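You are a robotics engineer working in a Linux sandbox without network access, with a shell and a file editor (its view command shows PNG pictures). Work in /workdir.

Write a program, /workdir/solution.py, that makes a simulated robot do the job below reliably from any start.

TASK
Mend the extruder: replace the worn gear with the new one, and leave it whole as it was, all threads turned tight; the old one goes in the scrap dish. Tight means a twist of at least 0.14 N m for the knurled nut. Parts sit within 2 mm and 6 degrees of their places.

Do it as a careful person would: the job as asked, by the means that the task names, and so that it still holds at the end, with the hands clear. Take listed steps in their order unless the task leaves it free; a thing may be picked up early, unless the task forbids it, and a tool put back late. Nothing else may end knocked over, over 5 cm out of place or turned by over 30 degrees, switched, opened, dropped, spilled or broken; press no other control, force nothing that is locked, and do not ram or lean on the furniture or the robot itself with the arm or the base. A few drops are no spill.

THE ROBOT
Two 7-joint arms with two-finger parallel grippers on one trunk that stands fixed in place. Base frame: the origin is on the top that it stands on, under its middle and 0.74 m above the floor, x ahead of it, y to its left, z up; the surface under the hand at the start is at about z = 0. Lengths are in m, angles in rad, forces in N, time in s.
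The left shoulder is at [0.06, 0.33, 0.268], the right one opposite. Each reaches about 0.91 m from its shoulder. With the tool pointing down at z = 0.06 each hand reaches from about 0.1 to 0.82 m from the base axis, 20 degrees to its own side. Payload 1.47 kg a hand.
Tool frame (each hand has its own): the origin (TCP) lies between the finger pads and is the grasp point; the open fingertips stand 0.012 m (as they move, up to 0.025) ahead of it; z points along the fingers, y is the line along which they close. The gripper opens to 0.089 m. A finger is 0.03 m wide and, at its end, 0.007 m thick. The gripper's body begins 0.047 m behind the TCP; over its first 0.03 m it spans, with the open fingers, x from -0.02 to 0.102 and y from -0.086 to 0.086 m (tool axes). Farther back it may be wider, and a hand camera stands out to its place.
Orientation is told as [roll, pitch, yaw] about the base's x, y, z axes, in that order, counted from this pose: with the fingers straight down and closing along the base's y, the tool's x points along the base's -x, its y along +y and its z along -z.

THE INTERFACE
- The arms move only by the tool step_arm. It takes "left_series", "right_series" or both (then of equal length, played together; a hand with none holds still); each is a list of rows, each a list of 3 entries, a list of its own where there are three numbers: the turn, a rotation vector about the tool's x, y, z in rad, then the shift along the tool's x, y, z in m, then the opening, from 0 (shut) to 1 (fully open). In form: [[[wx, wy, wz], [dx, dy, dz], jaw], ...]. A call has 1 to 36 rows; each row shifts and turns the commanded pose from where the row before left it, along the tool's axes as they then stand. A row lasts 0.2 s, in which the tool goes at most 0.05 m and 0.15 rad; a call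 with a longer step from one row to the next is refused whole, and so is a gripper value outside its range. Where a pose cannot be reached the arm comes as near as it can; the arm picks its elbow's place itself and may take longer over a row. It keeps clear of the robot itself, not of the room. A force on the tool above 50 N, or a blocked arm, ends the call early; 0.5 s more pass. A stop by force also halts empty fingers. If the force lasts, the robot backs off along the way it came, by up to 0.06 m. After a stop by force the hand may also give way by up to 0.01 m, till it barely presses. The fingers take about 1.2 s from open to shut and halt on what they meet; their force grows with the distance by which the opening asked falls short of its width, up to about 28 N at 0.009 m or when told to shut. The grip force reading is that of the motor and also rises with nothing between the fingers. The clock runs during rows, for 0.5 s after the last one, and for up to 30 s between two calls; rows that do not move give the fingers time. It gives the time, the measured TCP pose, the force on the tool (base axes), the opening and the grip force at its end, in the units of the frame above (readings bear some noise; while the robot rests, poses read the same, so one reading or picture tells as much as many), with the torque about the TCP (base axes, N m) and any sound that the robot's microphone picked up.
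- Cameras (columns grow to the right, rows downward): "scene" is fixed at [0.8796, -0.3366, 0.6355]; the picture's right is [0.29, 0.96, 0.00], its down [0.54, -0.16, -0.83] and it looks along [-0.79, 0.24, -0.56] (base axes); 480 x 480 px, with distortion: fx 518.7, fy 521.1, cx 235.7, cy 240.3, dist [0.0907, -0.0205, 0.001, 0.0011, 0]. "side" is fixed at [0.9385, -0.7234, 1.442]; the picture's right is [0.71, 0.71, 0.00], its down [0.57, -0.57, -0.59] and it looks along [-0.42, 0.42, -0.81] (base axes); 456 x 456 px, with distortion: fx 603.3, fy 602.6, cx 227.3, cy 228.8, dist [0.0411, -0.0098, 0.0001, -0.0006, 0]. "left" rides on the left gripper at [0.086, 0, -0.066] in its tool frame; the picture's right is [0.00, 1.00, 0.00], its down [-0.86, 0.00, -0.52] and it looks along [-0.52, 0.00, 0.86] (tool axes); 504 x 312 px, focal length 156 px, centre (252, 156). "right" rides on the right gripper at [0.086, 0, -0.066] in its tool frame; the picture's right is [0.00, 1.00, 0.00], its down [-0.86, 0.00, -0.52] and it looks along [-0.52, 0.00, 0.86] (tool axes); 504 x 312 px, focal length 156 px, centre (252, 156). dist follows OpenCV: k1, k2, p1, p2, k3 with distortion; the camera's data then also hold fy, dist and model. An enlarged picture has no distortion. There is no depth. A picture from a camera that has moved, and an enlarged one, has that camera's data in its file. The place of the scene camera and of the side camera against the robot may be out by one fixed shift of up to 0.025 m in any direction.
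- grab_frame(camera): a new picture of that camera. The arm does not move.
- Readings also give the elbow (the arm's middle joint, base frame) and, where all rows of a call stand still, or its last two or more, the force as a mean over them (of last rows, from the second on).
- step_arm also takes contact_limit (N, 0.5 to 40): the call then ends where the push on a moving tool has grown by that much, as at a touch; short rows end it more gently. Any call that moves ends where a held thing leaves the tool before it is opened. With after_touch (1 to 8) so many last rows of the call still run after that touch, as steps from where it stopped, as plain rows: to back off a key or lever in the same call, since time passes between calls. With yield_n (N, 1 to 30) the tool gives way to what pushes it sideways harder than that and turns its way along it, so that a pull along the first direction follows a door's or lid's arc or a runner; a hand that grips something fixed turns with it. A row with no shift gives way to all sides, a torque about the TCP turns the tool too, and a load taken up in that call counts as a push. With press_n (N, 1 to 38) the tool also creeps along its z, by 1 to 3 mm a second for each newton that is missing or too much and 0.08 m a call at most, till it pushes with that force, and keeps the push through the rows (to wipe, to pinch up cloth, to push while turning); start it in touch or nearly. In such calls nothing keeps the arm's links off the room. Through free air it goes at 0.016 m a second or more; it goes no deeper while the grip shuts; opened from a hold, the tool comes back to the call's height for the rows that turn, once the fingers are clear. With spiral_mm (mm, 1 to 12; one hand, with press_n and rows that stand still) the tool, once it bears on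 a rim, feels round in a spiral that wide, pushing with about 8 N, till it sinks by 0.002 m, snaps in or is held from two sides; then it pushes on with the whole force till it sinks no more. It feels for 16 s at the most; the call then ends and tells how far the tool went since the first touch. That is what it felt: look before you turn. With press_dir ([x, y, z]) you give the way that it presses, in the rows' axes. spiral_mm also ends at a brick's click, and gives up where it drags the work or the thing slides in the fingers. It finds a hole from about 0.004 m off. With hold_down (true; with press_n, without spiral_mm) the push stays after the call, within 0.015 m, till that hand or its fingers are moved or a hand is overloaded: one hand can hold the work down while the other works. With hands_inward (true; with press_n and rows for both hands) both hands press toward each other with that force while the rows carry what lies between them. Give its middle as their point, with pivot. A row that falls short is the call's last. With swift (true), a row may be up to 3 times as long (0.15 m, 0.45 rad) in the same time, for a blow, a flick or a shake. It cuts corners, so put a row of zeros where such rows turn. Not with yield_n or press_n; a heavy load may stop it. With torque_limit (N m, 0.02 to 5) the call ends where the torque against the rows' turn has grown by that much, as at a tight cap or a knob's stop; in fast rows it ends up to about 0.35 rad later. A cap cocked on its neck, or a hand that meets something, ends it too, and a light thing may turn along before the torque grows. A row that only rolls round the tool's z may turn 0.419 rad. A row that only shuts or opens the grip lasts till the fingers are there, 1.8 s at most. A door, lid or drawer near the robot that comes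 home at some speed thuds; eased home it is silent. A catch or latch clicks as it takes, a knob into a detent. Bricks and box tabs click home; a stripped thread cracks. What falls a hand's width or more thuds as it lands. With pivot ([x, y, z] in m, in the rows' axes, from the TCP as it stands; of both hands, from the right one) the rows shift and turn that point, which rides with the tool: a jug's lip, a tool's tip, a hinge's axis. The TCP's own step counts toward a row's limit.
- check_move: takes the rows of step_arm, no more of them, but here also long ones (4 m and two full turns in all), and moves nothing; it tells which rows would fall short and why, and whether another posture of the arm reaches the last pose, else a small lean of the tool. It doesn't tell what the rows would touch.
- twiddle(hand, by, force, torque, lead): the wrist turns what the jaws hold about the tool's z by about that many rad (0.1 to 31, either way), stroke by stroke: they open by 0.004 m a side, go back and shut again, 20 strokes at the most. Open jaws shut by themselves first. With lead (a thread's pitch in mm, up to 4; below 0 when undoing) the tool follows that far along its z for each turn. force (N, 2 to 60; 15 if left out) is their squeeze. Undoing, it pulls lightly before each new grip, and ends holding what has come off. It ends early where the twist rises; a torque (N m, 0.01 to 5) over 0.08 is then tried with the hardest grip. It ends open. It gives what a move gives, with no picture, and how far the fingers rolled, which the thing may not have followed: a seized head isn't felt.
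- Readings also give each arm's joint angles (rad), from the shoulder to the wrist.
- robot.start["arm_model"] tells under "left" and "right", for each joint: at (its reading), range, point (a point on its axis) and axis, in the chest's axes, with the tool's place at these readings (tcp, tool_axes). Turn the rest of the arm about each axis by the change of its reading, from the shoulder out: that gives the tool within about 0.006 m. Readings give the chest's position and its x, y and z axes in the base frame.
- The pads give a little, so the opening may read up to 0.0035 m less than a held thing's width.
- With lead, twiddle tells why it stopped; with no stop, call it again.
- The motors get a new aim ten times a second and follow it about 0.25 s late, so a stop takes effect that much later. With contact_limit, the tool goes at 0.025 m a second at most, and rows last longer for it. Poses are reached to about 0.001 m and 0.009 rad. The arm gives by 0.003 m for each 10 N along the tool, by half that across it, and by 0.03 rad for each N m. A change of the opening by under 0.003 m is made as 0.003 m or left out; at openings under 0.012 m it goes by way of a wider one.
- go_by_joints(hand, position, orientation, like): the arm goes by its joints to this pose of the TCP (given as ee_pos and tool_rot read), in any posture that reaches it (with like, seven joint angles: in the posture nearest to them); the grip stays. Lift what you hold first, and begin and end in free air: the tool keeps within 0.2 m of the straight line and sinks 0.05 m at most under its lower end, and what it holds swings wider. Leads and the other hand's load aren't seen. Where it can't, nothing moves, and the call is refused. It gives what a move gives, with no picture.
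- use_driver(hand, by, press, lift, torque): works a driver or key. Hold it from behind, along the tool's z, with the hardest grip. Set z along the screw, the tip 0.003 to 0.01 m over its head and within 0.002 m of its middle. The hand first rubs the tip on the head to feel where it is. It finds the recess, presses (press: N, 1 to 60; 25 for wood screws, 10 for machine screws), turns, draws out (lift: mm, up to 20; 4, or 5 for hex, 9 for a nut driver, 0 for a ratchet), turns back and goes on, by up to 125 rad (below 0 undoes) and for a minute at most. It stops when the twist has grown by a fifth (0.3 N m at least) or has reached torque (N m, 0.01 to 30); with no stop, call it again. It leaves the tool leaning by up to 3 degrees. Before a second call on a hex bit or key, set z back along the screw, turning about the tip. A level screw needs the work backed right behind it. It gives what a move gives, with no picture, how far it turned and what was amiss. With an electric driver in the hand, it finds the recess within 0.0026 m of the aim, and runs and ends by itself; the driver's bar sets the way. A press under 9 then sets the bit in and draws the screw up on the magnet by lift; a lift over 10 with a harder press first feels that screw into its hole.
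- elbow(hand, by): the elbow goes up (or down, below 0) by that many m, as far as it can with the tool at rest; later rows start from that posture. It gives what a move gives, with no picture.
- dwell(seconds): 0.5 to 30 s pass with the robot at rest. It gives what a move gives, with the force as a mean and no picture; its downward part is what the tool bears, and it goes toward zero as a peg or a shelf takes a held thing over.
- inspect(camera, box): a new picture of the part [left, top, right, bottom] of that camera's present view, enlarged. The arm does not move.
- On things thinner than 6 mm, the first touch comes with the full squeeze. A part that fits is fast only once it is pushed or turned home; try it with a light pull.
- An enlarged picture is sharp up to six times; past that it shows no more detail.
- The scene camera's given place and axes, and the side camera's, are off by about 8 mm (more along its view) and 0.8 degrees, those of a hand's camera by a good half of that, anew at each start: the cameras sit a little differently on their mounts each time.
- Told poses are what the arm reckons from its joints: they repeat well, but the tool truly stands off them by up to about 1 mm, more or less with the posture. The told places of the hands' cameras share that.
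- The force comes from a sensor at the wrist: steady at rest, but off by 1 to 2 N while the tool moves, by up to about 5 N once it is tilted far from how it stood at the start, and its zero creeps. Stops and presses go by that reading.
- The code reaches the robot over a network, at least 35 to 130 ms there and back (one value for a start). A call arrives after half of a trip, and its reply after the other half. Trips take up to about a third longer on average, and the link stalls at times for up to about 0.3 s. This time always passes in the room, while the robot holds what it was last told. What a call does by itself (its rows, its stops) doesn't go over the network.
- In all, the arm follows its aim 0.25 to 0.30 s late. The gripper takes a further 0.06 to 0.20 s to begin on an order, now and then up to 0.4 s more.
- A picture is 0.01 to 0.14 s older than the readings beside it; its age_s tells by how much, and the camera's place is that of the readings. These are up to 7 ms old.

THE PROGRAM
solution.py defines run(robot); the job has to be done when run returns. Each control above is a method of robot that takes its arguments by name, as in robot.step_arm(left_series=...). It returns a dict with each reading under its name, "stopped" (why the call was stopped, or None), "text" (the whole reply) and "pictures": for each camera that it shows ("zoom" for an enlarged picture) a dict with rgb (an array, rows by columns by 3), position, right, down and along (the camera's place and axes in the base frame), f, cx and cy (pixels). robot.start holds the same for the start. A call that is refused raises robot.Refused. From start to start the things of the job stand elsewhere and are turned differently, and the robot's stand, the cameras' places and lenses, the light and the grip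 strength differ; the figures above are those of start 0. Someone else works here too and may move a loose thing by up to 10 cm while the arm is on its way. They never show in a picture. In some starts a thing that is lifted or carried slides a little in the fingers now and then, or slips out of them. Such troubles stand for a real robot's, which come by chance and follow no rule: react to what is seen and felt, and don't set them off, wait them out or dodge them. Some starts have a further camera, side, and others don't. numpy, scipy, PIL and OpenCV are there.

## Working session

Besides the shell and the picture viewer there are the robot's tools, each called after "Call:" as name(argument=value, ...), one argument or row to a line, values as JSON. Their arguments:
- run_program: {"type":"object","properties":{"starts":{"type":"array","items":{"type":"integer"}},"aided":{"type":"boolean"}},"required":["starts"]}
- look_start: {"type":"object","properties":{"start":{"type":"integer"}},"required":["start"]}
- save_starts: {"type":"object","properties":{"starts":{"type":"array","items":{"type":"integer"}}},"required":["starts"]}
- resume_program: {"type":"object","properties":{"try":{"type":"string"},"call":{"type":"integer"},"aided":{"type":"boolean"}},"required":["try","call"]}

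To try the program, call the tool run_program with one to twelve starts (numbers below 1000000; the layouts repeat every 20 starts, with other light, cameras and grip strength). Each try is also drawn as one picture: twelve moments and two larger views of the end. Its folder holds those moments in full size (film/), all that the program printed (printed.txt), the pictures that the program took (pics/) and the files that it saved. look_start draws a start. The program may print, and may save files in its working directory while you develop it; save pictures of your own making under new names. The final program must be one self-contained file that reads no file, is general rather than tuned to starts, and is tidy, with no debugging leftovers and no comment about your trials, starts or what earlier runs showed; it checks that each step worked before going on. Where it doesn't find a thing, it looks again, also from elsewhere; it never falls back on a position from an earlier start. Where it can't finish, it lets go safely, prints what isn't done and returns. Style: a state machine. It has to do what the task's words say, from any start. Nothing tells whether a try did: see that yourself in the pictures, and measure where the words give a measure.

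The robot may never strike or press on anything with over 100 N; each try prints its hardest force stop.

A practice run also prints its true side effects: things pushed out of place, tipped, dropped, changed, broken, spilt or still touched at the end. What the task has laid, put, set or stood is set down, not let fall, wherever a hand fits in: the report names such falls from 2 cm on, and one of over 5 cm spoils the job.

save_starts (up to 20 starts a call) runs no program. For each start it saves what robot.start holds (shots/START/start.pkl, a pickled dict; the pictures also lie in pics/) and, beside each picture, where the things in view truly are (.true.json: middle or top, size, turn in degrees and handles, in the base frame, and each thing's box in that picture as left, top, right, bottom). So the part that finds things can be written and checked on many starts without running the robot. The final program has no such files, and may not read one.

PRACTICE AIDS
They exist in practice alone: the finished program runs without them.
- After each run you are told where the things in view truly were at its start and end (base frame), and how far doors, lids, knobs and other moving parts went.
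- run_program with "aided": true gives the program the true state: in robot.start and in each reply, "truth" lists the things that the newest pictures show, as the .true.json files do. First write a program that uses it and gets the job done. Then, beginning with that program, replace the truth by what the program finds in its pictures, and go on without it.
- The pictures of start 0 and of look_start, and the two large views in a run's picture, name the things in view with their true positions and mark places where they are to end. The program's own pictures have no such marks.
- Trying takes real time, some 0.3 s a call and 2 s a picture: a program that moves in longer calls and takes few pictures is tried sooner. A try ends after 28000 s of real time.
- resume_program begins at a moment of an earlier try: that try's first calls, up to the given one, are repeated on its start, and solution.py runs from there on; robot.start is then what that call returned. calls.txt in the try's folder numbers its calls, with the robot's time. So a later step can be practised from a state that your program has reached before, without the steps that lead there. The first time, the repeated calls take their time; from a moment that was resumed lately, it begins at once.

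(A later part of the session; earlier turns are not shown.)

```bash
cd /workdir && cat src/a_head.py src/f_cell.py
```

```text
"""Mend the extruder: nuts and cover off, worn gear to the scrap dish, new gear in, cover on, nuts tight.

One hand does the work. Its camera is first calibrated on the cover. Parts are found by fitting
models of their edges to enlarged pictures, on the table as well as between the fingers.
Lengths are in metres; a pose is a 4 x 4 matrix; a part's origin is the middle of its top face.
"""
from collections import Counter, namedtuple
from contextlib import suppress
from enum import Enum
from itertools import chain, cycle, islice, product

import cv2
import numpy as np
from scipy import ndimage
from scipy.spatial import KDTree
from scipy.spatial.transform import Rotation

MM = 0.001
TURN = 2 * np.pi
X, Y, UP = np.eye(3)
ZERO = np.zeros(3)


# ---------------------------------------------------------------- poses

def rotvec(v):
    return cv2.Rodrigues(np.asarray(v, float))[0]


def turn_of(R):
    return Rotation.from_matrix(R[:3, :3]).as_rotvec()


def pose(at=(0, 0, 0), yaw=0.0, R=None):
    T = np.eye(4)
    T[:3, :3] = rotvec(UP * yaw) if R is None else R
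    T[:3, 3] = at
    return T


def apply(T, points):
    return np.asarray(points) @ T[:3, :3].T + T[:3, 3]


def place(T):
    return T[:3, 3].copy()


def heading(T):
    return np.arctan2(-T[0, 1], T[1, 1])


def tilt(T):
    return np.arccos(np.clip(T[2, 2], -1, 1))


def righted(T, by):
    """The pose turned by that angle toward the upright."""
    return pose(place(T), R=rotvec(unit(np.cross(T[:3, 2], UP)) * by) @ T[:3, :3])


def mean_pose(poses):
    poses = np.array(poses)
    return pose(poses[:, :3, 3].mean(0), R=Rotation.from_matrix(poses[:, :3, :3]).mean().as_matrix())


def length(v):
    return np.linalg.norm(v, axis=-1)


def unit(v):
    return v / (length(v)[..., None] + 1e-12)


def flat(v):
    return np.asarray(v) * (1, 1, 0)


def radial(angle):
    return np.stack([np.cos(angle), np.sin(angle), np.zeros_like(angle)], -1)


def wrap(angle, period=TURN):
    return (angle + period / 2) % period - period / 2


def outside(value, least, most=np.inf):
    """How far the value lies outside that range."""
    return abs(value - np.clip(value, least, most))


inverse = np.linalg.inv


# ---------------------------------------------------------------- looking for, taking and placing things

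CLEAR = 0.145
NEAREST, FARTHEST = 0.36, 0.67
CELL = 5 * MM
SEATED = 1.5 * MM
LEANED_IN, LAID_BACK = -0.2, 1.2
AIMS = [*ring(0, 0.8 * MM, 6)[0], *ring(0, 1.7 * MM, 10)[0]]


def look_up(cells, values, points):
    return ndimage.map_coordinates(values, np.moveaxis(points - cells[0, 0], -1, 0)[:2] / CELL, order=0)


class Thing:
    """A part; seen and seen_held are the shares of its edges that must show on the table and in the fingers."""

    def __init__(self, name, kind, warm=None, seen=SEEN, seen_held=SEEN):
        self.name, self.kind, self.warm, self.seen, self.seen_held = name, kind, warm, seen, seen_held
        self.aims = cycle(AIMS)
        self.pose = None
        self.yaw = None
        self.bad_yaws = []
        self.strayed = self.raked = False


class Bench:
    """The working hand with what it knows about the things on the table."""

    def __init__(self, hand, extruder, board, dish):
        self.hand, self.board, self.dish = hand, board, dish
        self.frame = Thing('extruder', FRAME, seen=0.45)
        self.cover = Thing('cover', COVER, warm=True)
        self.nuts = [Thing('nut', NUT), Thing('nut', NUT)]
        self.old_gear = Thing('worn gear', GEAR, warm=True, seen_held=0.45)
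        self.new_gear = Thing('new gear', GEAR, warm=False)
        self.frame.pose = extruder
        self.table = 0.0
        self.room = self.inland = None
        self.bad_spots = []
        self.held = self.grip = None

    # ---- moving

    def fly(self, goal):
        """Goes over the goal at a height that clears everything; gives the pose that it is meant to end in."""
        hand = self.hand
        if hand.tool[2, 3] < CLEAR - 5 * MM:
            hand.rise(CLEAR - hand.tool[2, 3])
        over = raised(goal, max(0, CLEAR - goal[2, 3]))
        hand.travel(over)
        if hand.unwind():
            hand.travel(over)
        if not hand.is_at(over):
            hand.move(pose(place(over), R=hand.tool[:3, :3]))
            hand.travel(pose(place(hand.tool), R=over[:3, :3]))
            hand.travel(over)
        return over

    def carry(self, goal):
        """Like fly, but no higher than the held thing has to be, so that it cannot fall far."""
        hand, kind, points = self.hand, self.held.kind, self.obstacles(self.held)

        def passes(tool):
            at = foot(kind, tool @ self.grip)
            gap = np.maximum(length(flat(points - at)) - length(kind.half), at[2] - points[:, 2]).min()
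            return min(gap, at[2] - self.table - 0.02, clearance(tool, hand.width, points)) > 0.012
        way, levels = hand.arc_to(goal, 0.015), np.arange(min(hand.tool[2, 3], goal[2, 3]), CLEAR, 5 * MM)
        places = np.array([place(T) for T in way])
        known = (look_up(*self.room, places) > 0) | (length(flat(places - place(self.frame.pose))) < 0.115)
        needed = [next((z for z in levels if sure and passes(at_height(T, z))), CLEAR) for T, sure in zip(way, known)]
        needed, rows = ndimage.maximum_filter1d(needed, 3), np.arange(len(way))
        needed[[0, -1]] = np.maximum(needed, places[:, 2])[[0, -1]]
        way = [at_height(T, z) for T, z in zip(way, (needed - 0.03 * abs(rows[:, None] - rows)).max(1))]
        way = hand.line_to(way[0], 0.03) + way[1:]
        if not hand.could_play(steps_through([*way[:-1:len(way) // 30 + 1], way[-1]])):
            return self.fly(goal)
        hand.follow(way)
        return way[-1] if hand.is_at(way[-1]) else self.fly(goal)

    def go(self, goal):
        """Up, across and, feeling for obstacles, down."""
        hand = self.hand
        over = self.fly(goal) if self.held is None or self.room is None else self.carry(goal)
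        if goal[2, 3] < over[2, 3] - MM:
            if not hand.is_at(over):
                raise Trouble('the hand cannot reach the place')
            if not hand.move(goal, 0.01, contact_limit=6):
                raise Trouble(f'on the way down: {hand.stopped}')

    def within_reach(self, at):
        """The nearest place that suits the arm; close in and high up, its elbow would stand out behind."""
        out, nearest = flat(at - self.hand.shoulder), NEAREST + 0.4 * np.clip(at[2] - CLEAR, 0, 0.08)
        at = at + unit(out) * (np.clip(length(out), nearest, FARTHEST) - length(out))
        for post, distance in ((self.hand.other_shoulder, 0.26), (ZERO, 0.2)):
            at = at + unit(flat(at - post)) * max(0, distance - length(flat(at - post)))
        return at

    def beyond_reach(self, at):
        return length(self.within_reach(at) - at)

    def hover(self, at, height, wrist=0.0):
        at = self.within_reach(flat(at) + UP * height)
        self.go(pointing_down(at, self.hand.yaw_for(at, wrist)))

    def obstacles(self, but):
        """Points on top of all that the hand must keep off."""
        frame = [box(np.array([x, y]) * MM, z * MM, 6 * MM)[0]
                 for x, y, z in ((53, 23, -21), (43, 27, -62), (60, 43, -75))]
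        frame += [ring(np.array([-16.4, 0, -9.5]) * MM, 6 * MM, 6)[0], np.outer((-1, 1), X * STUD_X) + UP * STUD_TOP]
        robot = [ring(UP * 0.03, 0.075, 24)[0], ring(UP, 0.05, 24)[0], ring(self.hand.other_shoulder, 0.12, 48)[0]]
        points = [apply(self.frame.pose, np.concatenate(frame)), *robot]
        if self.dish is not None:
            points.append(apply(self.dish, box((DISH_SIZE / 2,) * 2, 5 * MM, 4 * MM)[0]))
        for thing in self.things(but):
            points.append(apply(thing.pose, box(thing.kind.half, 0, 5 * MM)[0]))
        return np.concatenate(points)

    def things(self, but):
        return [thing for thing in (self.cover, self.old_gear, self.new_gear, *self.nuts)
                if thing is not but and thing.pose is not None]

    def leeway(self, tool, opening, points):
        """How far the hand keeps off the points, and its wrist inside the arm's reach."""
        wrist = apply(tool, -UP * HAND_LENGTH)
        return min(clearance(tool, opening, points), FARTHEST + 0.03 - length(flat(wrist - self.hand.shoulder)),
                   length(flat(wrist - self.hand.other_shoulder)) - 0.24)

    def easiest(self, thing, tools, opening=None, axis=UP):
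        """Of these tool poses, the one with most room and least strain whose fingers close across the axis."""
        points = self.obstacles(thing)

        def merit(tool):
            yaw = heading(tool)
            wrist = abs(self.hand.wrist_for(place(tool), yaw))
            return (min(self.leeway(tool, opening or thing.kind.opening, points), 0.012) / MM
                    - 0.5 * wrist - 100 * (wrist > WRIST_LIMIT) - 100 * abs(tool[:3, 1] @ axis)
                    + 30 * min(tool[2, 0], 0) - (0 if thing.yaw is None else abs(wrap(yaw - thing.yaw)))
                    - 8 * sum(abs(wrap(yaw - bad, np.pi)) < 0.7 for bad in thing.bad_yaws))
        return max(tools, key=merit)

    def grasp_for(self, thing):
        """The hand leans with a leaning thing, but only so far."""
        turns, lean = (0, np.pi) if thing.kind is COVER else np.arange(36) * TURN / 36, tilt(thing.pose)
        T = righted(thing.pose, lean if lean < 0.04 else max(0, lean - 0.25))
        grasps = [T @ pose(UP * thing.kind.above, turn) @ FLIP for turn in turns]
        return self.easiest(thing, grasps, axis=thing.pose[:3, 2] if lean > 0.25 else UP)

    def grasp_for_fallen(self, thing, pitches):
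        """The fingers close across the disc and end just over whatever it lies on."""
        kind, T = thing.kind, thing.pose
        in_fingers = np.array([-7 if T[2, 2] > -0.7 else -5, 0, 18]) * MM
        grasps = [pointing_down(middle(kind, T), yaw, pitch) @ pose(-in_fingers)
                  for yaw in thing.yaw + np.arange(24) * TURN / 24 for pitch in pitches]
        grasp = self.easiest(thing, grasps, axis=T[:3, 2])
        return raised(grasp, max(0, foot(kind, T)[2] + MM - apply(grasp, FINGER_CORNERS)[:, 2].min()))

    # ---- looking

    def look_at(self, kind, T, margin):
        return self.hand.look(around(T, kind.half + margin, min(kind.height, 0.03), 5 * MM))

    def accept(self, thing, view, fit):
        """Takes the fit for the thing's pose if it is good and is not another thing's."""
        on_side = abs(fit.pose[2, 2]) < 0.5
        if fit.quality < thing.seen - 0.13 * on_side or thing.warm not in (None, is_warm(view, thing.kind, fit.pose)):
            return False
        if thing.kind is NUT and any(other.kind is NUT and length(place(other.pose) - place(fit.pose)) < 0.015
                                     for other in self.things(thing)):
            return False
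        turned = thing.kind is COVER and fit.pose[:3, 0] @ thing.pose[:3, 0] < 0
        thing.pose = fit.pose @ pose(yaw=np.pi * turned)
        return True

    def see(self, thing, span=0.012):
        """Looks from where the hand is whether the thing lies about where it was."""
        kind, view = thing.kind, self.look_at(thing.kind, thing.pose, span)
        if kind is FRAME:
            return self.accept(thing, view, pin_down(view, FRAME, thing.pose, span, play=STANDING))
        fit = pin_down(view, kind, thing.pose, 3 * MM)
        if fit.quality < CLEARLY_SEEN:
            guesses = [pose(place(thing.pose), heading(thing.pose)), thing.pose][:1 + (tilt(thing.pose) > 0.1)]
            fit = best([fit, detect(view, kind, guesses, span, 0.02 if thing.strayed else 4 * MM)])
        return self.accept(thing, view, either_way_up(view, kind, fit) if thing.strayed else fit)

    def study(self, thing, near):
        """Looks from three sides for a nut or gear that may lie any way up with its foot at about that place."""
        kind, at, views = thing.kind, flat(near) + UP * max(self.table, near[2] - 0.012), []
        for wrist in np.array([2, 0, -2]) * np.copysign(1, self.hand.wrist):
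            self.hover(at, CLEAR, wrist)
            views.append(self.hand.look(around(pose(at), kind.half + 0.02, 0, kind.width)))
        return self.accept(thing, views[1], triangulate(views, kind, at))

    def search_round(self, thing, station):
        """Takes an enlarged look at whatever resembles the thing round that point of the table."""
        kind, step = thing.kind, 2 * MM
        view = self.hand.look(around(pose(station), (0.09, 0.09)))
        heights = [0.0] if kind is FRAME else [3 * MM]
        if kind is not FRAME and length(flat(station - place(self.frame.pose))) < 0.12:
            heights += [0.06, 0.08]
        likely = TILTS[:2 if kind is GEAR else 1]
        guesses = [T for z in heights for T in rests(kind, view.onto(view.project(station), self.table + z), likely)]
        tried, doubtful = [], []
        for guess in search([view], kind.rough, guesses, grid((X, 0.08, step), (Y, 0.08, step)), step, keep=20):
            at = foot(kind, guess.pose)
            if guess.quality > 0.3 and len(tried) < 5 and all(length(at - other) > 0.015 for other in tried):
                tried.append(at)
                close = self.look_at(kind, guess.pose, 0.012)
                fit = either_way_up(close, kind, detect(close, kind, rests(kind, at), 9 * MM, 0.012))
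                if not has_fallen(fit.pose) and self.accept(thing, close, fit):
                    return True
                if fit.quality > 0.38:
                    doubtful.append(foot(kind, fit.pose))
        if not kind.wheel:
            return False
        doubtful += [at - UP * kind.half[0] for at in lumps(view, station + UP * kind.half[0], kind.half[0])]
        strange = [at for at in doubtful if all(length(at - place(other.pose)) > 0.03 for other in self.things(thing))]
        return any(self.study(thing, at) for at in strange[:3])

    def hunt(self, thing, near):
        """Searches the table outward from a point, from one side and then from two others."""
        stations = grid((X, 0.4, 0.12), (Y, 0.6, 0.12)) + flat(near) + UP * self.table
        stations = [at for at in stations[np.argsort(length(stations - near), kind='stable')]
                    if 0.03 < at[0] < 0.58 and self.beyond_reach(at) < 0.16]
        for wrist, count in ((0, 9), (2, 9), (-2, None), (0, None)):
            for station in stations[:count]:
                self.hover(station, 0.2, wrist)
                if self.search_round(thing, station):
                    return
        raise Lost(f'the {thing.name} is nowhere to be seen')

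    def see_from_above(self, thing):
        if has_fallen(thing.pose):
            return self.study(thing, foot(thing.kind, thing.pose))
        self.go(pointing_down(flat(place(thing.pose)) + UP * CLEAR, heading(self.grasp_for(thing))))
        return self.see(thing)

    def find(self, thing):
        """Ends with the thing the right way up and its pose freshly seen."""
        if thing.pose is None:
< truncated lines 335-384 >
...LL), (Y, 0.5, CELL)) + (0.3, 0, self.table)).reshape(121, 201, 3)
        bare = np.zeros(cells.shape[:2], bool)
        for wrist in (-1.6, 0, 1.6):
            self.hover(place(self.frame.pose), 0.24, wrist)
            view = self.hand.look()
            tone = np.log(sample(cv2.GaussianBlur(view.rgb, (0, 0), 1), view.project(cells)) + 8)
            grey = (np.ptp(tone, axis=2) < 0.35) & (tone.min(2) > np.log(50))
            tone -= np.median(tone[grey], axis=0)
            smooth = length(np.dstack(np.gradient(tone.mean(2)))) < 0.06
            bare |= smooth & (np.ptp(tone, axis=2) < 0.1) & (abs(tone.mean(2)) < 0.6)
        room = ndimage.distance_transform_edt(np.pad(bare, 1))[1:-1, 1:-1] * CELL
        areas = ndimage.label(room > 0.02)[0]
        beside = areas[(length(flat(cells - place(self.frame.pose))) < 0.11) & (cells[..., 0] < self.frame.pose[0, 3])]
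        self.room = cells, room * np.isin(areas, beside[beside > 0])
        beyond = ndimage.distance_transform_edt(np.pad(self.room[1] == 0, ((0, 30), (0, 0)), constant_values=True))
        self.inland = ndimage.distance_transform_edt(beyond * CELL < 0.14)[:-30] * CELL - 0.12

    def room_for(self, thing):
        """The table's cells, and how far each is from anything but that thing."""
        if self.room is None:
            self.map_table()
        cells, room = self.room
        for other in self.things(thing):
            room = np.minimum(room, length(flat(cells - place(other.pose))) - length(other.kind.half))
        for spot in self.bad_spots:
            room = np.minimum(room, length(flat(cells - spot)))
        return cells, room

    def free_spot(self, thing):
        """A bare place near the extruder, well in from the edge, with room for the thing and the fingers."""
        cells, room = self.room_for(thing)
        away, reach, beside = (length(flat(cells - point))
                               for point in (place(self.frame.pose), self.hand.shoulder, self.hand.other_shoulder))
        need = length(thing.kind.half) + 0.02
        cost = (abs(away - 0.115 - need) + 2 * outside(self.inland, 0.08) + 2 * outside(room, need + 0.025)
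                + 4 * (outside(away, 0.125, 0.27) + outside(reach, 0.37, 0.59) + outside(cells[..., 0], 0.26))
                + 20 * (outside(room, need) + outside(reach, 0.3, FARTHEST) + outside(beside, 0.23)))
        return cells.reshape(-1, 3)[cost.argmin()]

    def free_lanes(self, thing):
        """Bare spots, the best first, each with a yaw at which the hand has room to lie back across the arm."""
        cells, room = self.room_for(thing)
        suits = (room > 0.035) & (length(flat(cells - self.hand.other_shoulder)) > 0.33)
        spots = cells[::3, ::3][suits[::3, ::3]]
        wrists = np.tile((-2.2, -1.9, -1.6, -1.3, 1.3, 1.6, 1.9, 2.2), len(spots))
        spots = spots.repeat(8, axis=0)
        yaws, out = self.hand.yaw_for(spots, wrists), flat(spots - self.hand.shoulder)
        lanes = spots + np.array([0, 0.05, 0.1, 0.15])[:, None, None] * radial(yaws)
        clear = KDTree(flat(self.obstacles(thing))).query(flat(spots + 0.24 * radial(yaws) - 0.04 * unit(out)))[0]
        spare = np.minimum(look_up(cells, room, lanes).min(0) - 0.05, clear - 0.11)
        cost = (-np.minimum(spare, 0.015) + 0.01 * abs(abs(wrists) - 1.5) + 0.02 * abs(length(out) - 0.45)
                + outside(length(out), 0.37, 0.59) + 0.4 * outside(length(flat(spots - place(self.frame.pose))), 0.2))
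        return [(spots[i], yaws[i]) for i in np.argsort(cost)[:60:6] if spare[i] > -0.02]

    def way_out(self, thing):
        """The shift that brings the thing farthest into the open; a long one has to end on the bare table."""
        at, points = foot(thing.kind, thing.pose), self.obstacles(thing)
        ways = np.concatenate([ring(0, far, 24)[0] for far in (0.015, 0.04, 0.065)])
        walls = KDTree(flat(points[points[:, 2] > at[2] + 3 * MM]))
        gaps = walls.query(flat(at) + np.linspace(0, 1, 9)[:, None, None] * ways)[0]
        room, beyond = look_up(*self.room_for(thing), at + ways), [self.beyond_reach(end) for end in at + ways]
        barred = (gaps.min(0) < np.minimum(gaps[0] - 3 * MM, 0.05)) | ((length(ways) > 0.02) & (room < 0.02))
        return ways[(np.minimum(gaps[-1], 0.07) + 2 * np.minimum(room, 0.04) - 3 * np.array(beyond) - barred).argmax()]

    # ---- handling

    def close_on(self, thing):
        self.hand.grip(0)
        if abs(self.hand.width - thing.kind.width) > 2.5 * MM:
            raise Trouble(f'the fingers closed to {self.hand.width / MM:.0f} mm, not on the {thing.name}')

    def approach(self, thing, grasp):
        hand = self.hand
        hand.grip(thing.kind.opening)
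        self.go(grasp @ pose(-0.025 * UP))
        if not hand.move(grasp, 5 * MM, contact_limit=4) and length(place(hand.tool) - place(grasp)) > 1.5 * MM:
            raise Trouble(f'a finger met something beside the {thing.name}')

    def surround(self, thing, grasp):
        """Brings the open fingers round the thing and centres them on it."""
        hand, before = self.hand, place(thing.pose)
        self.approach(thing, grasp)
        if not self.see(thing, 6 * MM) or has_fallen(thing.pose):
            raise Trouble(f'the {thing.name} does not stand between the fingers')
        grasp = pose(place(thing.pose) - before) @ grasp
        if length(place(grasp) - place(hand.tool)) > 0.7 * MM:
            hand.move(grasp, 2 * MM, contact_limit=4)

    def lift(self, thing):
        """Draws the gripped thing gently off whatever it sits on."""
        grip = inverse(self.hand.tool) @ thing.pose
        free = raised(self.hand.tool, 0.02)
        if not any(self.hand.move(free, 3 * MM, contact_limit=5) for _ in range(2)):
            raise Trouble(f'the {thing.name} does not come free')
        self.held, self.grip = thing, grip
        self.measure_grip()

    def rake_out(self, thing):
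        """Drags the thing into the open under the shut fingertips."""
        hand, way, at = self.hand, self.way_out(thing), crown(thing.kind, thing.pose)
        touch = self.easiest(thing, [pointing_down(at, yaw, pitch) @ pose((x, 0, -FINGERTIP))
                                     for yaw in np.arange(24) * TURN / 24 for pitch in (0, 0.3, -0.3, 0.6)
                                     for x in (0, 0.01, -0.01)], opening=MM)
        hand.grip(0)
        self.go(raised(touch, 0.02))
        if not hand.move(raised(touch, -0.01), 2 * MM, contact_limit=2):
            down = (hand.tool[:3, :3].T @ -UP).tolist()
            hand.move(pose(way) @ hand.tool, 3 * MM, press_n=5 if thing.kind is COVER else 3, press_dir=down)
            thing.pose = pose(way) @ thing.pose
        hand.rise(0.03, 5 * MM)

    def is_awkward(self, thing, grasp):
        return bool(thing.bad_yaws) or self.leeway(grasp, thing.kind.opening, self.obstacles(thing)) < -2 * MM

    def take(self, thing, grasp, reach):
        """Grips and lifts the thing; a yaw of the hand that fails is shunned the next time."""
        low = foot(thing.kind, thing.pose)[2] < self.table + 0.025
        thing.raked = thing.strayed and low and not thing.raked and self.is_awkward(thing, grasp)
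        if thing.raked:
            self.rake_out(thing)
            raise Trouble(f'the {thing.name} lay hemmed in')
        thing.bad_yaws.append(heading(grasp))
        reach(thing, grasp)
        self.close_on(thing)
        thing.bad_yaws.clear()
        self.lift(thing)

    def pick(self, thing, unless=lambda: False):
        """Takes the thing up, unless it turns out that it can stay; tells whether it is in hand."""
        if self.held is not thing:
            self.find(thing)
            if not unless():
                self.take(thing, self.grasp_for(thing), self.surround)
        return self.held is thing

    def measure_grip(self):
        """Checks that the thing is still held, and sees how it lies between the fingers."""
        hand, thing = self.hand, self.held
        if hand.width < thing.kind.width - 4 * MM:
            raise Trouble(f'the {thing.name} has slipped out')
        view = self.look_at(thing.kind, hand.tool @ self.grip, 6 * MM)
        guess = hand.tool @ self.grip
        fit = pin_down(view, thing.kind, guess)
        if fit.quality < CLEARLY_SEEN - 0.1:
            leans = np.outer(np.arange(-5, 6) * 0.1, hand.tool[:3, 1])
            fit = best([fit, pin_down(view, thing.kind, guess, 7 * MM, 8 * MM, leans)])
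        if fit.quality > thing.seen_held:
            self.grip = inverse(hand.tool) @ fit.pose
        return fit.quality > thing.seen_held

    def release(self, spare=None):
        thing, self.held = self.held, None
        thing.pose, thing.yaw = self.hand.tool @ self.grip, heading(self.hand.tool)
        self.hand.grip(thing.kind.opening if spare is None else thing.kind.width + spare)

    def tool_for(self, at, yaw):
        """The tool's pose, with that yaw, that holds the thing level with the middle of its top at that place."""
        T = pointing_down(ZERO, yaw) @ self.grip
        return pose(at, R=righted(T, min(tilt(T), 0.45))[:3, :3]) @ inverse(self.grip)

    def set_down(self, spot, yaws, spare=None):
        """Lowers the held thing till it touches, and lets go."""
        hand, thing = self.hand, self.held
        at = spot + UP * thing.kind.height
        yaw = heading(self.easiest(thing, [self.tool_for(at, yaw) for yaw in yaws]))
        self.go(raised(self.tool_for(at, yaw), 0.035))
        self.measure_grip()
        goal = self.tool_for(at, yaw)
        for limit in (3, 6):
            if hand.move(raised(goal, -10 * MM), 3 * MM, contact_limit=limit):
                self.measure_grip()
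                raise Trouble(f'nothing bears the {thing.name} there')
            if hand.tool[2, 3] < goal[2, 3] + 8 * MM:
                break
        else:
            self.room = None
            raise Trouble(f'the {thing.name} met something before it was down')
        self.release(spare)
        hand.rise(0.04, 0.01)

    def park(self, thing):
        """Stands the thing on a bare spot of the table, if it does not stand on the table yet."""
        if not self.pick(thing, unless=lambda: thing.pose[2, 3] < self.table + thing.kind.height + 4 * MM):
            return
        self.bad_spots.append(self.free_spot(thing))
        self.set_down(self.bad_spots[-1], heading(self.hand.tool) + np.arange(24) * TURN / 24)
        self.bad_spots.pop()
        if not self.see(thing) or tilt(thing.pose) > 0.15:
            raise Trouble(f'the {thing.name} does not stand where it was put')

    def tip(self, thing):
        """Gives a fallen nut or gear a quarter turn: takes it from above and sets it down with the hand laid back.

        One that cannot be taken in the way that this needs is set down as it is, in a roomier place.
        """
        hand, kind, T = self.hand, thing.kind, thing.pose
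        thing.yaw = np.arctan2(-T[1, 2], -T[0, 2])
        grasp = self.grasp_for_fallen(thing, [LEANED_IN])
        turnable = (T[2, 2] < -0.7 or grasp[:3, 0] @ T[:3, 2] > 0) and not self.is_awkward(thing, grasp)
        if not turnable:
            grasp = self.grasp_for_fallen(thing, (LEANED_IN, 0, 0.3, 0.6))
            self.bad_spots.append(foot(kind, T))
        lanes = self.free_lanes(thing)
        if not lanes:
            raise Trouble(f'there is no room to turn the {thing.name} over')
        self.take(thing, grasp, self.approach)
        plans = [(*lane, LAID_BACK) for lane in lanes if turnable]
        for spot, yaw, pitch in plans + [(*lanes[0], np.arcsin(grasp[2, 0]))]:
            down = standing(kind, pointing_down(ZERO, yaw, pitch) @ self.grip, spot) @ inverse(self.grip)
            upright, laid = (pointing_down(flat(place(down)) + UP * 0.08, yaw, angle) for angle in (0, pitch))
            self.go(upright)
            if hand.could_play(steps_through([hand.tool, laid, down])):
                break
        hand.move(laid)
        hand.move(raised(down, 0.012), 0.01, contact_limit=6)
        hand.move(raised(down, -2 * MM), 2 * MM, contact_limit=3)
        self.release(6 * MM)
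        hand.rise(0.03, 5 * MM)
        hand.move(laid)
        hand.move(upright)
        thing.pose = standing(kind, thing.pose if abs(thing.pose[2, 2]) < 0.7 else pose(), spot)

    def aim(self, at, yaw):
        """Brings the middle of the held thing's top to that place, as the camera sees it."""
        for _ in range(3):
            self.hand.ease_to(self.tool_for(at, yaw))
            self.measure_grip()
            if length(flat(at - place(self.hand.tool @ self.grip))) < 0.45 * MM:
                return

    def height_over(self, at):
        return (self.hand.tool @ self.grip)[2, 3] - at[2]

    def thread_on(self, seat, yaw, rim, further=0, spiral=False, holds=None):
        """Feels for the pin or stud: in the middle, then in a spiral or at so many further places around it.

        The thing rides at height rim over its seat till it drops on, or holds.
        """
        hand, thing = self.hand, self.held
        self.go(self.tool_for(seat + UP * (rim + 4 * MM), yaw))
        for offset in chain([ZERO], islice(thing.aims, further)):
            self.aim(seat + offset + UP * (rim + 1.5 * MM), yaw)
            hand.rise(rim - 4 * MM - self.height_over(seat), MM, contact_limit=3)
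            if spiral and self.height_over(seat) > rim - 2 * MM:
                hand.play([(ZERO, ZERO)] * 3, press_n=8, spiral_mm=3)
            if holds() if holds else self.height_over(seat) < rim - 2 * MM:
                return
            hand.rise(rim + 3 * MM - self.height_over(seat), 2 * MM)
        raise Trouble(f'the {thing.name} does not find its way on')

    def push_home(self, seat, wiggle=0.0):
        """Slides the threaded thing down on to its seat, giving way to what pushes it aside."""
        hand = self.hand
        for attempt, limit in enumerate((4, 5, 6, 8, 8, 10)):
            hand.rise(-2 * MM - self.height_over(seat), 2 * MM, contact_limit=limit)
            self.measure_grip()
            if self.height_over(seat) < SEATED:
                return
            hand.move(pose(flat(hand.force) * 0.2 * MM) @ hand.tool @ pose(yaw=wiggle * (-1) ** (attempt // 2)))
        raise Trouble(f'the {self.held.name} sticks {self.height_over(seat) / MM:.0f} mm over its seat')

    def recover(self):
        """Gets the hand out of trouble and up into free air, with what it still holds."""
        hand = self.hand
        if self.held is not None and hand.width < self.held.kind.width - 4 * MM:
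            self.held.strayed = True
            self.release()
        if self.held is None:
            hand.grip(min(max(hand.opening, hand.width + 8 * MM), FULL_OPENING))
        if hand.tool[2, 3] < CLEAR and not hand.rise(CLEAR - hand.tool[2, 3], 5 * MM, contact_limit=8):
            if self.held is not None and hand.tool[2, 3] < CLEAR - 0.02:
                self.release()
            hand.rise(CLEAR - hand.tool[2, 3], 5 * MM, contact_limit=15)
```

```bash
cd /workdir && cat src/g_job.py
```

```text
# ---------------------------------------------------------------- the job

PITCH = 0.8 * MM
THREAD_HELD = 4.1 * MM
TWIST = 0.21
TRIES = 14


class State(Enum):
    """Each state is run by the Job method of its name, which gives the next state or raises Trouble."""
    SURVEY = 'finding the extruder'
    CALIBRATE = 'measuring the extruder'
    UNDO_NUT = 'undoing the nuts'
    PARK_NUT = 'laying the nuts aside'
    PARK_COVER = 'taking the cover off'
    SCRAP_GEAR = 'putting the worn gear in the scrap dish'
    FIT_GEAR = 'fitting the new gear'
    FIT_COVER = 'putting the cover back'
    START_NUT = 'putting the nuts back'
    TIGHTEN_NUT = 'tightening the nuts'
    INSPECT = 'the last check'
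    DONE = 'nothing'


def sits(thing, seat, within):
    off = place(thing.pose) - seat
    return length(flat(off)) < within and abs(off[2]) < 4.5 * MM and tilt(thing.pose) < 0.06


class Job:
    def __init__(self, robot):
        self.robot = robot
        self.hands = [Hand(robot, side) for side in ('left', 'right')]
        self.bench = self.hand = None
        self.stud = 0
        self.gauged = self.mended = False
        self.cover_turn = 0.0

    @property
    def nut(self):
        return self.bench.nuts[self.stud]

    def seat(self, point):
        return apply(self.bench.frame.pose, point)

    def nut_seat(self, stud):
        return self.seat(X * STUD_X * (2 * stud - 1) + UP * NUT_HEIGHT)

    # ---- getting ready

    def survey(self):
        """Finds the things roughly, picks the hand that reaches them best and clears the other away."""
        views = [View(self.robot.grab_frame(camera=name)['pictures'][name]) for name in self.robot.start['pictures']]
        for hand, yaw in ((None, 0), (self.hands[0], 1.5), (self.hands[1], -1.5)):
            if hand is not None:
                hand.travel(pointing_down((0.38, 0.22 * hand.sign, 0.3), yaw + np.pi))
                views.append(hand.look())
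            cover = sight(views, 'red', FRAME.height, 2 * COVER_HALF)
            dish = sight(views, 'green', DISH_RIM, (DISH_SIZE, DISH_SIZE))
            board = sight(views, 'blue', 6 * MM, (0.19, 0.11))
            if cover is not None and dish is not None:
                break
        else:
            raise Trouble('the cover or the scrap dish is not to be seen')
        board = dish if board is None else board

        def margin(hand):
            distances = [length(flat(place(T) - hand.shoulder)) for T in (cover, dish, board)]
            return min(min(distances) - 0.22, 0.72 - max(distances))
        idle, self.hand = sorted(self.hands, key=margin)
        aside = np.array([0.38, 0.55 * idle.sign, 0.3])
        idle.travel(pointing_down(aside, idle.yaw_for(aside, idle.wrist)))
        self.bench = Bench(self.hand, cover, board, dish)
        return State.CALIBRATE

    def calibrate(self):
        """Looks at the cover from all round; that fixes both its pose and the camera's."""
        bench, hand = self.bench, self.hand
        guess = bench.frame.pose = bench.find_colour('red', FRAME.height, 2 * COVER_HALF, place(bench.frame.pose))
        at = flat(place(guess)) + UP * (CLEAR + 5 * MM)
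        views, fits, cameras = [], [], []
        for wrist, pitch, higher in ((-2.3, 0, 0), (-1.5, 0.35, 0), (-1.1, 0, 0.04), (0, 0, 0), (0, -0.35, 0),
                                     (1.1, 0, 0), (1.5, 0.35, 0), (1.6, -0.3, 0), (2.3, 0, 0)):
            bench.go(pointing_down(at + UP * higher, hand.yaw_for(at, wrist), pitch))
            tool = hand.tool
            view = bench.look_at(COVER, guess, 0.012)
            cameras.append(inverse(tool) @ view.told)
            fit = detect(view, COVER, [guess], 0.02, 0.012)
            if fit.quality > SEEN:
                views.append(view)
                fits.append(fit)
        if len(views) < 7:
            raise Trouble('the cover is not where it was first seen')
        mount, cover, misfit = calibrate(views, fits)
        if misfit > 2.5:
            raise Trouble('the pictures of the cover do not agree')
        hand.camera, hand.mount, bench.table = mean_pose(cameras), mount, cover[2, 3] - FRAME.height
        bench.frame.pose = bench.cover.pose = pose(place(cover), heading(cover))
        for stud, nut in enumerate(bench.nuts):
            nut.pose = pose(self.nut_seat(stud))
        bench.map_table()
        return State.UNDO_NUT

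    def take_cover_pose(self, T):
        """The cover on its posts tells where the extruder is; the nuts on it go along."""
        bench, before = self.bench, self.bench.frame.pose
        bench.cover.pose = pose(flat(place(T)) + UP * before[2, 3], heading(T))
        bench.frame.pose = bench.cover.pose @ pose(yaw=-self.cover_turn)
        for nut in bench.nuts:
            if nut is not bench.held and length(place(nut.pose) - place(before)) < 0.045:
                nut.pose = bench.frame.pose @ inverse(before) @ nut.pose

    def find_closed(self):
        """Measures the extruder by its cover."""
        bench, before = self.bench, self.bench.cover.pose
        bench.hover(place(before), CLEAR)
        if not bench.see(bench.cover):
            found = bench.find_colour('red', before[2, 3], 2 * COVER_HALF, place(before))
            self.take_cover_pose(pose(place(found), heading(before) + wrap(heading(found) - heading(before), np.pi)))
            bench.hover(place(found), CLEAR)
            if not bench.see(bench.cover):
                raise Trouble('the cover cannot be seen clearly')
        self.take_cover_pose(bench.cover.pose)

    # ---- turning a nut

    def nut_height(self):
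        """How far the nut stands over its seat, or None if it is not upright on its stud."""
        off = place(self.nut.pose) - self.nut_seat(self.stud)
        return off[2] if length(flat(off)) < 3 * MM and tilt(self.nut.pose) < 0.1 else None

    def sight_nut(self):
        """Looks from above whether the nut is on its stud."""
        self.find_closed()
        self.bench.hover(self.nut_seat(self.stud), CLEAR)
        return self.bench.see(self.nut) and self.nut_height() is not None

    def surround_nut(self):
        self.bench.surround(self.nut, pointing_down(place(self.nut.pose) + UP * NUT.above, heading(self.hand.tool)))

    def regrip(self, wrist, steer=0.0):
        """Lets go of the nut, swings the wrist and takes the nut again; gives its height over its seat.

        Strokes can walk the extruder along; a grip up to steer off the middle leads it back.
        """
        bench, hand, nut = self.bench, self.hand, self.nut
        hand.grip(NUT.width + 9 * MM)
        hand.spin(hand.free_turn(wrist))
        if not bench.see(nut, 6 * MM) or tilt(nut.pose) > 0.1:
            raise Trouble('the nut is not to be seen upright on its stud')
        off = place(nut.pose) - self.nut_seat(self.stud)
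        back = -unit(flat(off)) * np.clip(length(flat(off)) - 2 * MM, 0, steer)
        hand.move(pointing_down(place(nut.pose) + back + UP * NUT.above, heading(hand.tool)))
        bench.close_on(nut)
        return off[2]

    def undo_nut(self):
        bench, hand, nut = self.bench, self.hand, self.nut
        if not self.sight_nut():
            bench.find(nut)
            if self.nut_height() is None:
                return State.START_NUT if self.mended else State.PARK_NUT
        self.surround_nut()
        if not self.gauged:
            bench.frame.pose = bench.cover.pose = raised(bench.frame.pose, nut.pose[2, 3] - self.nut_seat(0)[2])
            self.gauged = True
        for _ in range(20):
            height = self.regrip(-WRIST_LIMIT, steer=2.5 * MM)
            stroke, left = hand.free_turn(WRIST_LIMIT), (THREAD_HELD - height) / PITCH * TURN
            if left > 0:
                hand.spin(min(stroke, left), PITCH, 0.14 if height < 0.4 * MM else 0.41)
            if left < stroke + 1.5:
                break
        else:
            raise Trouble('the nut does not rise on its stud')
        self.regrip(-1.2)
        if 'come off' not in hand.twiddle(by=-14, lead=-PITCH / MM):
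            raise Trouble('the nut has not come off yet')
        bench.close_on(nut)
        nut.pose = pose(place(hand.tool) - UP * NUT.above)
        bench.lift(nut)
        return State.START_NUT if self.mended else State.PARK_NUT

    def park_nut(self):
        self.bench.park(self.nut)
        self.stud = 1 - self.stud
        return State.UNDO_NUT if self.stud else State.PARK_COVER

    def look_at_stud(self, yaw):
        """A picture of the cover that shows the stud that is due, even past a nut in the hand."""
        self.bench.go(pointing_down(flat(self.nut_seat(self.stud)) + UP * CLEAR, yaw) @ pose(-0.015 * X))
        return self.hand.look(around(self.bench.frame.pose, COVER_HALF + 5 * MM, 0, NUT_HEIGHT))

    def find_stud(self, views):
        """Measures the stud from two sides, the newer view last; gives the nut's seat."""
        bench = self.bench
        cover = pin_down(views[-1], COVER, bench.cover.pose, 6 * MM, play=STANDING)
        if cover.quality < SEEN - 0.1:
            self.find_closed()
            raise Trouble('the extruder has been moved')
        self.take_cover_pose(cover.pose)
        guess = pose(self.nut_seat(self.stud) - UP * NUT_HEIGHT)
        fit = best(refine(views, stud_edges, pose(shift) @ guess, STANDING * (1, 1, 0, 0, 0, 0))
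                   for shift in grid((X, 0.6 * MM, 0.6 * MM), (Y, 0.6 * MM, 0.6 * MM)))
        agrees = fit.quality > 0.4 and length(place(fit.pose) - place(guess)) < 1.5 * MM
        return place(fit.pose if agrees else guess) + UP * NUT_HEIGHT

    def takes_thread(self):
        """Turns the nut with a light push, and tries it with a light pull."""
        bench, hand = self.bench, self.hand
        bench.measure_grip()
        axis, start = pose(place(hand.tool @ bench.grip)), raised(hand.tool, -MM)
        turns = np.linspace(0, hand.free_turn(-WRIST_LIMIT), 36)
        hand.follow([hand.tool] + [axis @ pose(UP * PITCH * a / TURN, a) @ inverse(axis) @ start for a in turns])
        if not hand.rise(10 * MM, 0.5 * MM, contact_limit=3):
            return True
        hand.spin(-turns[-1])
        return False

    def start_nut(self):
        bench, hand, nut = self.bench, self.hand, self.nut
        first = self.look_at_stud(hand.yaw_for(self.nut_seat(self.stud), 0.4))
        yaw = heading(hand.tool) + hand.free_turn(WRIST_LIMIT - 0.2)
        if bench.pick(nut, unless=lambda: self.nut_height() is not None):
            seat = self.find_stud([first, self.look_at_stud(yaw)])
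            self.check_grip(0.1, 5 * MM)
            bench.thread_on(seat, yaw, 5.4 * MM, further=1, holds=self.takes_thread)
            bench.release(9 * MM)
        return State.TIGHTEN_NUT

    def tighten_nut(self):
        bench, hand, nut = self.bench, self.hand, self.nut
        if length(place(hand.tool) - place(nut.pose)) > 0.025:
            if not self.sight_nut():
                return State.START_NUT
            self.surround_nut()
        for _ in range(20):
            height = self.regrip(WRIST_LIMIT, steer=2.5 * MM)
            if not hand.spin(hand.free_turn(-WRIST_LIMIT), PITCH, 0.41 if height > MM else 0.14, torque_limit=0.1):
                break
        if self.regrip(1.2) > SEATED:
            bench.recover()
            return State.UNDO_NUT
        for _ in range(4):
            if 'torque asked for' in hand.twiddle(by=0.5, lead=PITCH / MM, force=30, torque=TWIST):
                break
            self.regrip(1.2)
        else:
            raise Trouble('the nut is down, but the twist has not risen enough')
        hand.grip(NUT.opening)
        hand.rise(0.03, 0.01)
        self.stud = 1 - self.stud
        return State.START_NUT if self.stud else State.INSPECT

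    # ---- the cover and the gears

    def check_grip(self, lean, offset):
        """Sets the held thing down, to take it anew, if it has slid too far in the fingers."""
        bench, thing = self.bench, self.bench.held
        seen = bench.measure_grip()
        slid = length(place(bench.grip) - UP * thing.kind.above)
        if not seen or tilt(FLIP @ bench.grip) > lean or slid > offset:
            bench.park(thing)
            raise Trouble(f'the {thing.name} did not lie well in the fingers')

    def park_cover(self):
        bench = self.bench
        bench.park(bench.cover)
        return State.SCRAP_GEAR

    def open_up(self):
        """Finds which way round the opened extruder stands, and the worn gear in it."""
        bench = self.bench
        bench.go(pointing_down(flat(place(bench.frame.pose)) + UP * CLEAR, bench.along_frame()) @ pose(-0.06 * X))
        view = bench.look_at(FRAME, bench.frame.pose, 0.01)
        fit = best(pin_down(view, FRAME, bench.frame.pose @ pose(yaw=turn), 6 * MM, play=STANDING)
                   for turn in (0, np.pi))
        before = bench.frame.pose
        if fit.quality > bench.frame.seen:
            bench.frame.pose = fit.pose
        else:
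            bench.hunt(bench.frame, place(before))
        if abs(wrap(heading(before) - heading(bench.frame.pose))) > np.pi / 2:
            self.cover_turn = np.pi
            bench.nuts.reverse()
        bench.old_gear.pose = pose(self.seat(GEAR_SEAT))

    def find_dish(self):
        bench = self.bench
        bench.dish = bench.find_colour('green', bench.table + DISH_RIM, (DISH_SIZE, DISH_SIZE), place(bench.dish))

    def is_scrapped(self):
        """Whether the worn gear's tan covers enough of the inside of the dish."""
        self.find_dish()
        inside = apply(self.bench.dish, grid((X, 0.03, 2 * MM), (Y, 0.03, 2 * MM)))
        view = self.hand.look(inside)
        r, g, b = sample(view.rgb, view.project(inside)[None])[0].T
        return np.mean((r > g) & (r > 1.4 * b)) > 0.15

    def scrap_gear(self):
        """Sets the gear down with the fingers across the dish's corners, where they have room to open."""
        bench, gear = self.bench, self.bench.old_gear
        if gear.pose is None:
            self.open_up()
        elif bench.held is None and self.is_scrapped():
            return State.INSPECT if self.mended else State.FIT_GEAR
        bench.pick(gear)
        self.find_dish()
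        self.check_grip(0.2, 6 * MM)
        floor = flat(place(bench.dish)) + UP * (bench.table + 7 * MM)
        bench.set_down(floor, heading(bench.dish) + (np.arange(4) + 0.5) * TURN / 4, spare=5 * MM)
        return State.SCRAP_GEAR

    def fit_gear(self):
        bench, hand, gear = self.bench, self.hand, self.bench.new_gear
        bench.pick(gear)
        bench.find_frame()
        self.check_grip(0.2, 4 * MM)
        seat = self.seat(GEAR_SEAT)
        bench.thread_on(seat, bench.along_frame(), 14.5 * MM, spiral=True)
        bench.push_home(seat, wiggle=0.05)
        bench.release()
        hand.rise(0.04, 0.01)
        bench.find_frame()
        if not bench.see(gear) or not sits(gear, self.seat(GEAR_SEAT), 3 * MM):
            raise Trouble('the new gear does not sit on its pin')
        return State.FIT_COVER

    def fit_cover(self):
        bench, hand, cover = self.bench, self.hand, self.bench.cover
        bench.pick(cover)
        bench.find_frame()
        self.check_grip(0.2, 5 * MM)
        seat = place(bench.frame.pose)
        yaw = heading(bench.frame.pose) + self.cover_turn + heading(hand.tool) - heading(hand.tool @ bench.grip)
        if abs(hand.wrist_for(seat, yaw)) > WRIST_LIMIT:
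            yaw, self.cover_turn = yaw + np.pi, np.pi - self.cover_turn
        bench.thread_on(seat, yaw, 13.3 * MM, further=6)
        bench.push_home(seat)
        bench.release()
        hand.rise(0.04, 0.01)
        if not bench.see(cover) or not sits(cover, seat, 4 * MM):
            raise Trouble('the cover does not sit on its posts')
        self.take_cover_pose(cover.pose)
        self.mended = True
        return State.START_NUT

    def inspect(self):
        """Sees that both nuts are down and that the worn gear is still in the dish."""
        for self.stud in (0, 1):
            if not self.sight_nut() or self.nut_height() > 2 * MM:
                return State.TIGHTEN_NUT
        return State.DONE if self.is_scrapped() else State.SCRAP_GEAR

    # ---- the state machine

    def attempt(self, action):
        """Runs an action; gives what it gives, or None after trouble."""
        try:
            return action()
        except (Trouble, self.robot.Refused) as trouble:
            print(f'{action.__name__}: {trouble}')
        except (ArithmeticError, ValueError, cv2.error) as error:
            print(f'{action.__name__}: the pictures could not be evaluated ({error})')

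    def let_go(self):
        if self.bench.held is not None:
            self.bench.park(self.bench.held)

    def withdraw(self):
        self.bench.hover(place(self.hand.tool), 0.25, self.hand.wrist)

    def run(self):
        state, tries = State.SURVEY, Counter()
        try:
            while state is not State.DONE and tries[state, self.stud] < TRIES:
                tries[state, self.stud] += 1
                following = self.attempt(getattr(self, state.name.lower()))
                if following is None and self.bench is not None:
                    self.attempt(self.bench.recover)
                state = following or state
        except Lost as lost:
            print(lost)
        if self.bench is not None:
            self.attempt(self.let_go)
            self.attempt(self.withdraw)
        if state is State.DONE:
            print('The extruder is mended.')
        else:
            print('Not done:', ', '.join(step.value for step in list(State)[list(State).index(state):-1]))


def run(robot):
    Job(robot).run()
```

```bash
cd /workdir && cat src/d_hand.py
```

```text
# ---------------------------------------------------------------- the hand

FLIP = pose(R=np.diag([-1.0, 1.0, -1.0]))
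FULL_OPENING, FINGERTIP, HAND_LENGTH, WRIST_LIMIT = 0.0887, 0.0245, 0.25, 2.45
FINGER_CORNERS = np.array([(-0.015, 0, FINGERTIP), (0.015, 0, FINGERTIP)])


class Trouble(Exception):
    """A step has not worked; the text says what was seen or felt."""


class Lost(Exception):
    """A thing has been looked for everywhere in vain."""


def pointing_down(at, yaw, pitch=0.0):
    return pose(at, R=rotvec(UP * yaw) @ rotvec(Y * pitch)) @ FLIP


def raised(T, by):
    return pose(UP * by) @ T


def at_height(T, z):
    return raised(T, z - T[2, 3])


def clearance(tool, opening, points):
    """How far the pads, the fingers, their links and the body with the camera keep off the points."""
    x, y, z = apply(inverse(tool), points).T[:, :, None]
    middle_x, half_x, half_y, front = np.array([(0, 0.016, opening / 2 + 0.009, 0.026),
                                                (0, 0.016, opening / 2 + 0.017, 0.008),
                                                (0, 0.022, opening / 2 + 0.04, -0.012),
                                                (0.05, 0.072, 0.086, -0.045)]).T
    return np.maximum(np.maximum(abs(x - middle_x) - half_x, abs(y) - half_y), z - front).min()


def steps_through(poses):
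    steps = [inverse(a) @ b for a, b in zip(poses, poses[1:])]
    return [(turn_of(step), place(step)) for step in steps]


class Hand:
    """An arm; camera is the told pose of its camera on the tool, and mount the correction of that."""

    def __init__(self, robot, side):
        self.robot, self.side = robot, side
        self.sign = 1 if side == 'left' else -1
        self.shoulder, self.other_shoulder = (np.array([0.06, y * self.sign, 0.268]) for y in (0.33, -0.33))
        self.read(robot.start)
        self.lens = View(robot.grab_frame(camera=side)['pictures'][side])
        self.camera, self.mount = inverse(self.tool) @ self.lens.told, np.eye(4)
        self.opening = min(self.width, FULL_OPENING)

    def read(self, reply):
        def reading(name):
            return np.array(reply[f'{self.side}_{name}'], float)
        self.tool = pose(reading('ee_pos'), R=Rotation.from_euler('xyz', reading('tool_rot')).as_matrix()) @ FLIP
        self.force = reading('contact_force')
        self.width = float(reading('grip_width'))
        self.joints = reading('joint angles')
        self.wrist = self.joints[6] * self.sign
        self.stopped = reply.get('stopped')
        return reply

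    def series(self, steps):
        rows = [[turn.tolist(), shift.tolist(), self.opening / FULL_OPENING] for turn, shift in steps]
        return {f'{self.side}_series': rows}

    def play(self, steps, **options):
        """Plays (turn, shift) steps and tells whether all ran. Only a call with a limit may end early."""
        for first in range(0, len(steps), 36):
            self.read(self.robot.step_arm(**self.series(steps[first:first + 36]), **options))
            if self.stopped and not options:
                raise Trouble(self.stopped)
            if self.stopped:
                return False
        return True

    def follow(self, poses, **options):
        return self.play(steps_through(poses), **options)

    def line_to(self, goal, step):
        """Poses on the straight way to one that is near in its turn."""
        shift, turn = place(goal) - place(self.tool), turn_of(goal @ inverse(self.tool))
        count = int(max(length(shift) / step, length(turn) / 0.14)) + 1
        return [nudged(self.tool, np.r_[shift, turn] * i / count) for i in range(count + 1)]

    def move(self, goal, step=0.04, **options):
        return self.follow(self.line_to(goal, step), **options)

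    def is_at(self, goal):
        return length(place(goal) - place(self.tool)) < 4 * MM and length(turn_of(goal @ inverse(self.tool))) < 0.06

    def rise(self, by, step=0.04, **options):
        return self.move(raised(self.tool, by), step, **options)

    def bearing(self, at):
        return np.arctan2(at[..., 1] - self.shoulder[1], at[..., 0] - self.shoulder[0])

    def wrist_for(self, at, yaw):
        """About how the wrist stands when the hand is at that place with that yaw."""
        return wrap(yaw - self.bearing(at) - np.pi)

    def yaw_for(self, at, wrist):
        return self.bearing(at) + np.pi + wrist

    def arc_to(self, goal, step):
        """Poses on an arc about the shoulder, turning the way round that the wrist allows."""
        def polar(T, wrist):
            at = place(T)
            lean = turn_of(inverse(pointing_down(ZERO, self.yaw_for(at, wrist))) @ T)
            return np.r_[self.bearing(at), length(flat(at - self.shoulder)), at[2], wrist, lean]

        def tool(bearing, reach, z, wrist, *lean):
            at = flat(self.shoulder) + reach * radial(bearing) + UP * z
            return pointing_down(at, self.yaw_for(at, wrist)) @ pose(R=rotvec(lean))
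        now = self.wrist + wrap(self.wrist_for(place(self.tool), heading(self.tool)) - self.wrist)
        a, b = polar(self.tool, now), polar(goal, self.wrist_for(place(goal), heading(goal)))
        bearing, reach, z, wrist, *lean = b - a
        far, turn = length([bearing * max(a[1], b[1]), reach, z]), abs(bearing + wrist) + length(lean)
        return [tool(*way) for way in np.linspace(a, b, int(max(far / step, turn / 0.14)) + 2)]

    def travel(self, goal):
        self.follow(self.arc_to(goal, 0.04))

    def spin(self, by, lead=0.0, step=0.41, **options):
        """Rolls about the tool's axis, anticlockwise from above, and rises by lead with each turn."""
        count = int(abs(by) / step) + 1
        return self.play([(-UP * by / count, -UP * lead * by / count / TURN)] * count, **options)

    def could_play(self, steps):
        return 'fall short' not in self.robot.check_move(**self.series(steps))['text']

    def free_turn(self, wrist):
        """The roll toward that angle of the wrist, as far as the rest of the robot leaves room for it."""
        for by in (wrist - self.wrist) * np.linspace(1, 0.15, 7):
            if self.could_play([(-UP * (by + 0.15 * np.sign(by)) / 6, ZERO)] * 6):
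                return by
        return 0.0

    def unwind(self):
        """Takes the arm back to its usual posture, high over the table, if its shoulder has wound up."""
        if abs(self.joints[2]) < 1.4:
            return False
        self.rise(0.28 - self.tool[2, 3])
        usual = self.joints * (1, 0, 0, 1, 0, 1, 1) + np.eye(7)[0] * self.joints[2]
        orientation = Rotation.from_matrix((self.tool @ FLIP)[:3, :3]).as_euler('xyz')
        with suppress(self.robot.Refused):
            self.read(self.robot.go_by_joints(hand=self.side, position=place(self.tool).tolist(),
                                              orientation=orientation.tolist(), like=usual.tolist()))
        return True

    def grip(self, opening):
        self.opening = opening
        self.play([(ZERO, ZERO)])

    def look(self, points=None):
        """A picture, enlarged on the points if there are any. The camera's place also tells the tool's."""
        if points is None:
            picture = self.robot.grab_frame(camera=self.side)['pictures'][self.side]
        else:
            seen = apply(inverse(self.tool @ self.camera @ self.mount), points)
            size = self.lens.size
            uv = size / 2 + self.lens.f * seen[:, :2] / np.maximum(seen[:, 2:], MM)
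            half = np.clip((np.ptp(uv, axis=0) / size).max(), 1 / 6, 1) * size / 2
            middle = np.clip((uv.min(0) + uv.max(0)) / 2, half, size - half)
            window = [int(round(x)) for x in np.r_[middle - half, middle + half]]
            picture = self.robot.inspect(camera=self.side, box=window)['pictures']['zoom']
        view = View(picture, self.mount)
        self.tool = view.told @ inverse(self.camera)
        return view

    def ease_to(self, goal):
        """A small move that always ends from the same side, so that the joints' play repeats."""
        self.follow([self.tool, pose(np.array([1.5, 1.5, 2]) * MM) @ goal, goal])

    def twiddle(self, **options):
        self.read(self.robot.twiddle(hand=self.side, **options))
        self.opening = self.width
        return self.stopped or ''


def around(T, half, below=0.0, above=0.0):
    """The corners of a box round a part."""
    return apply(T, [(x, y, z) for x in (-half[0], half[0]) for y in (-half[1], half[1]) for z in (-below, above)])
```

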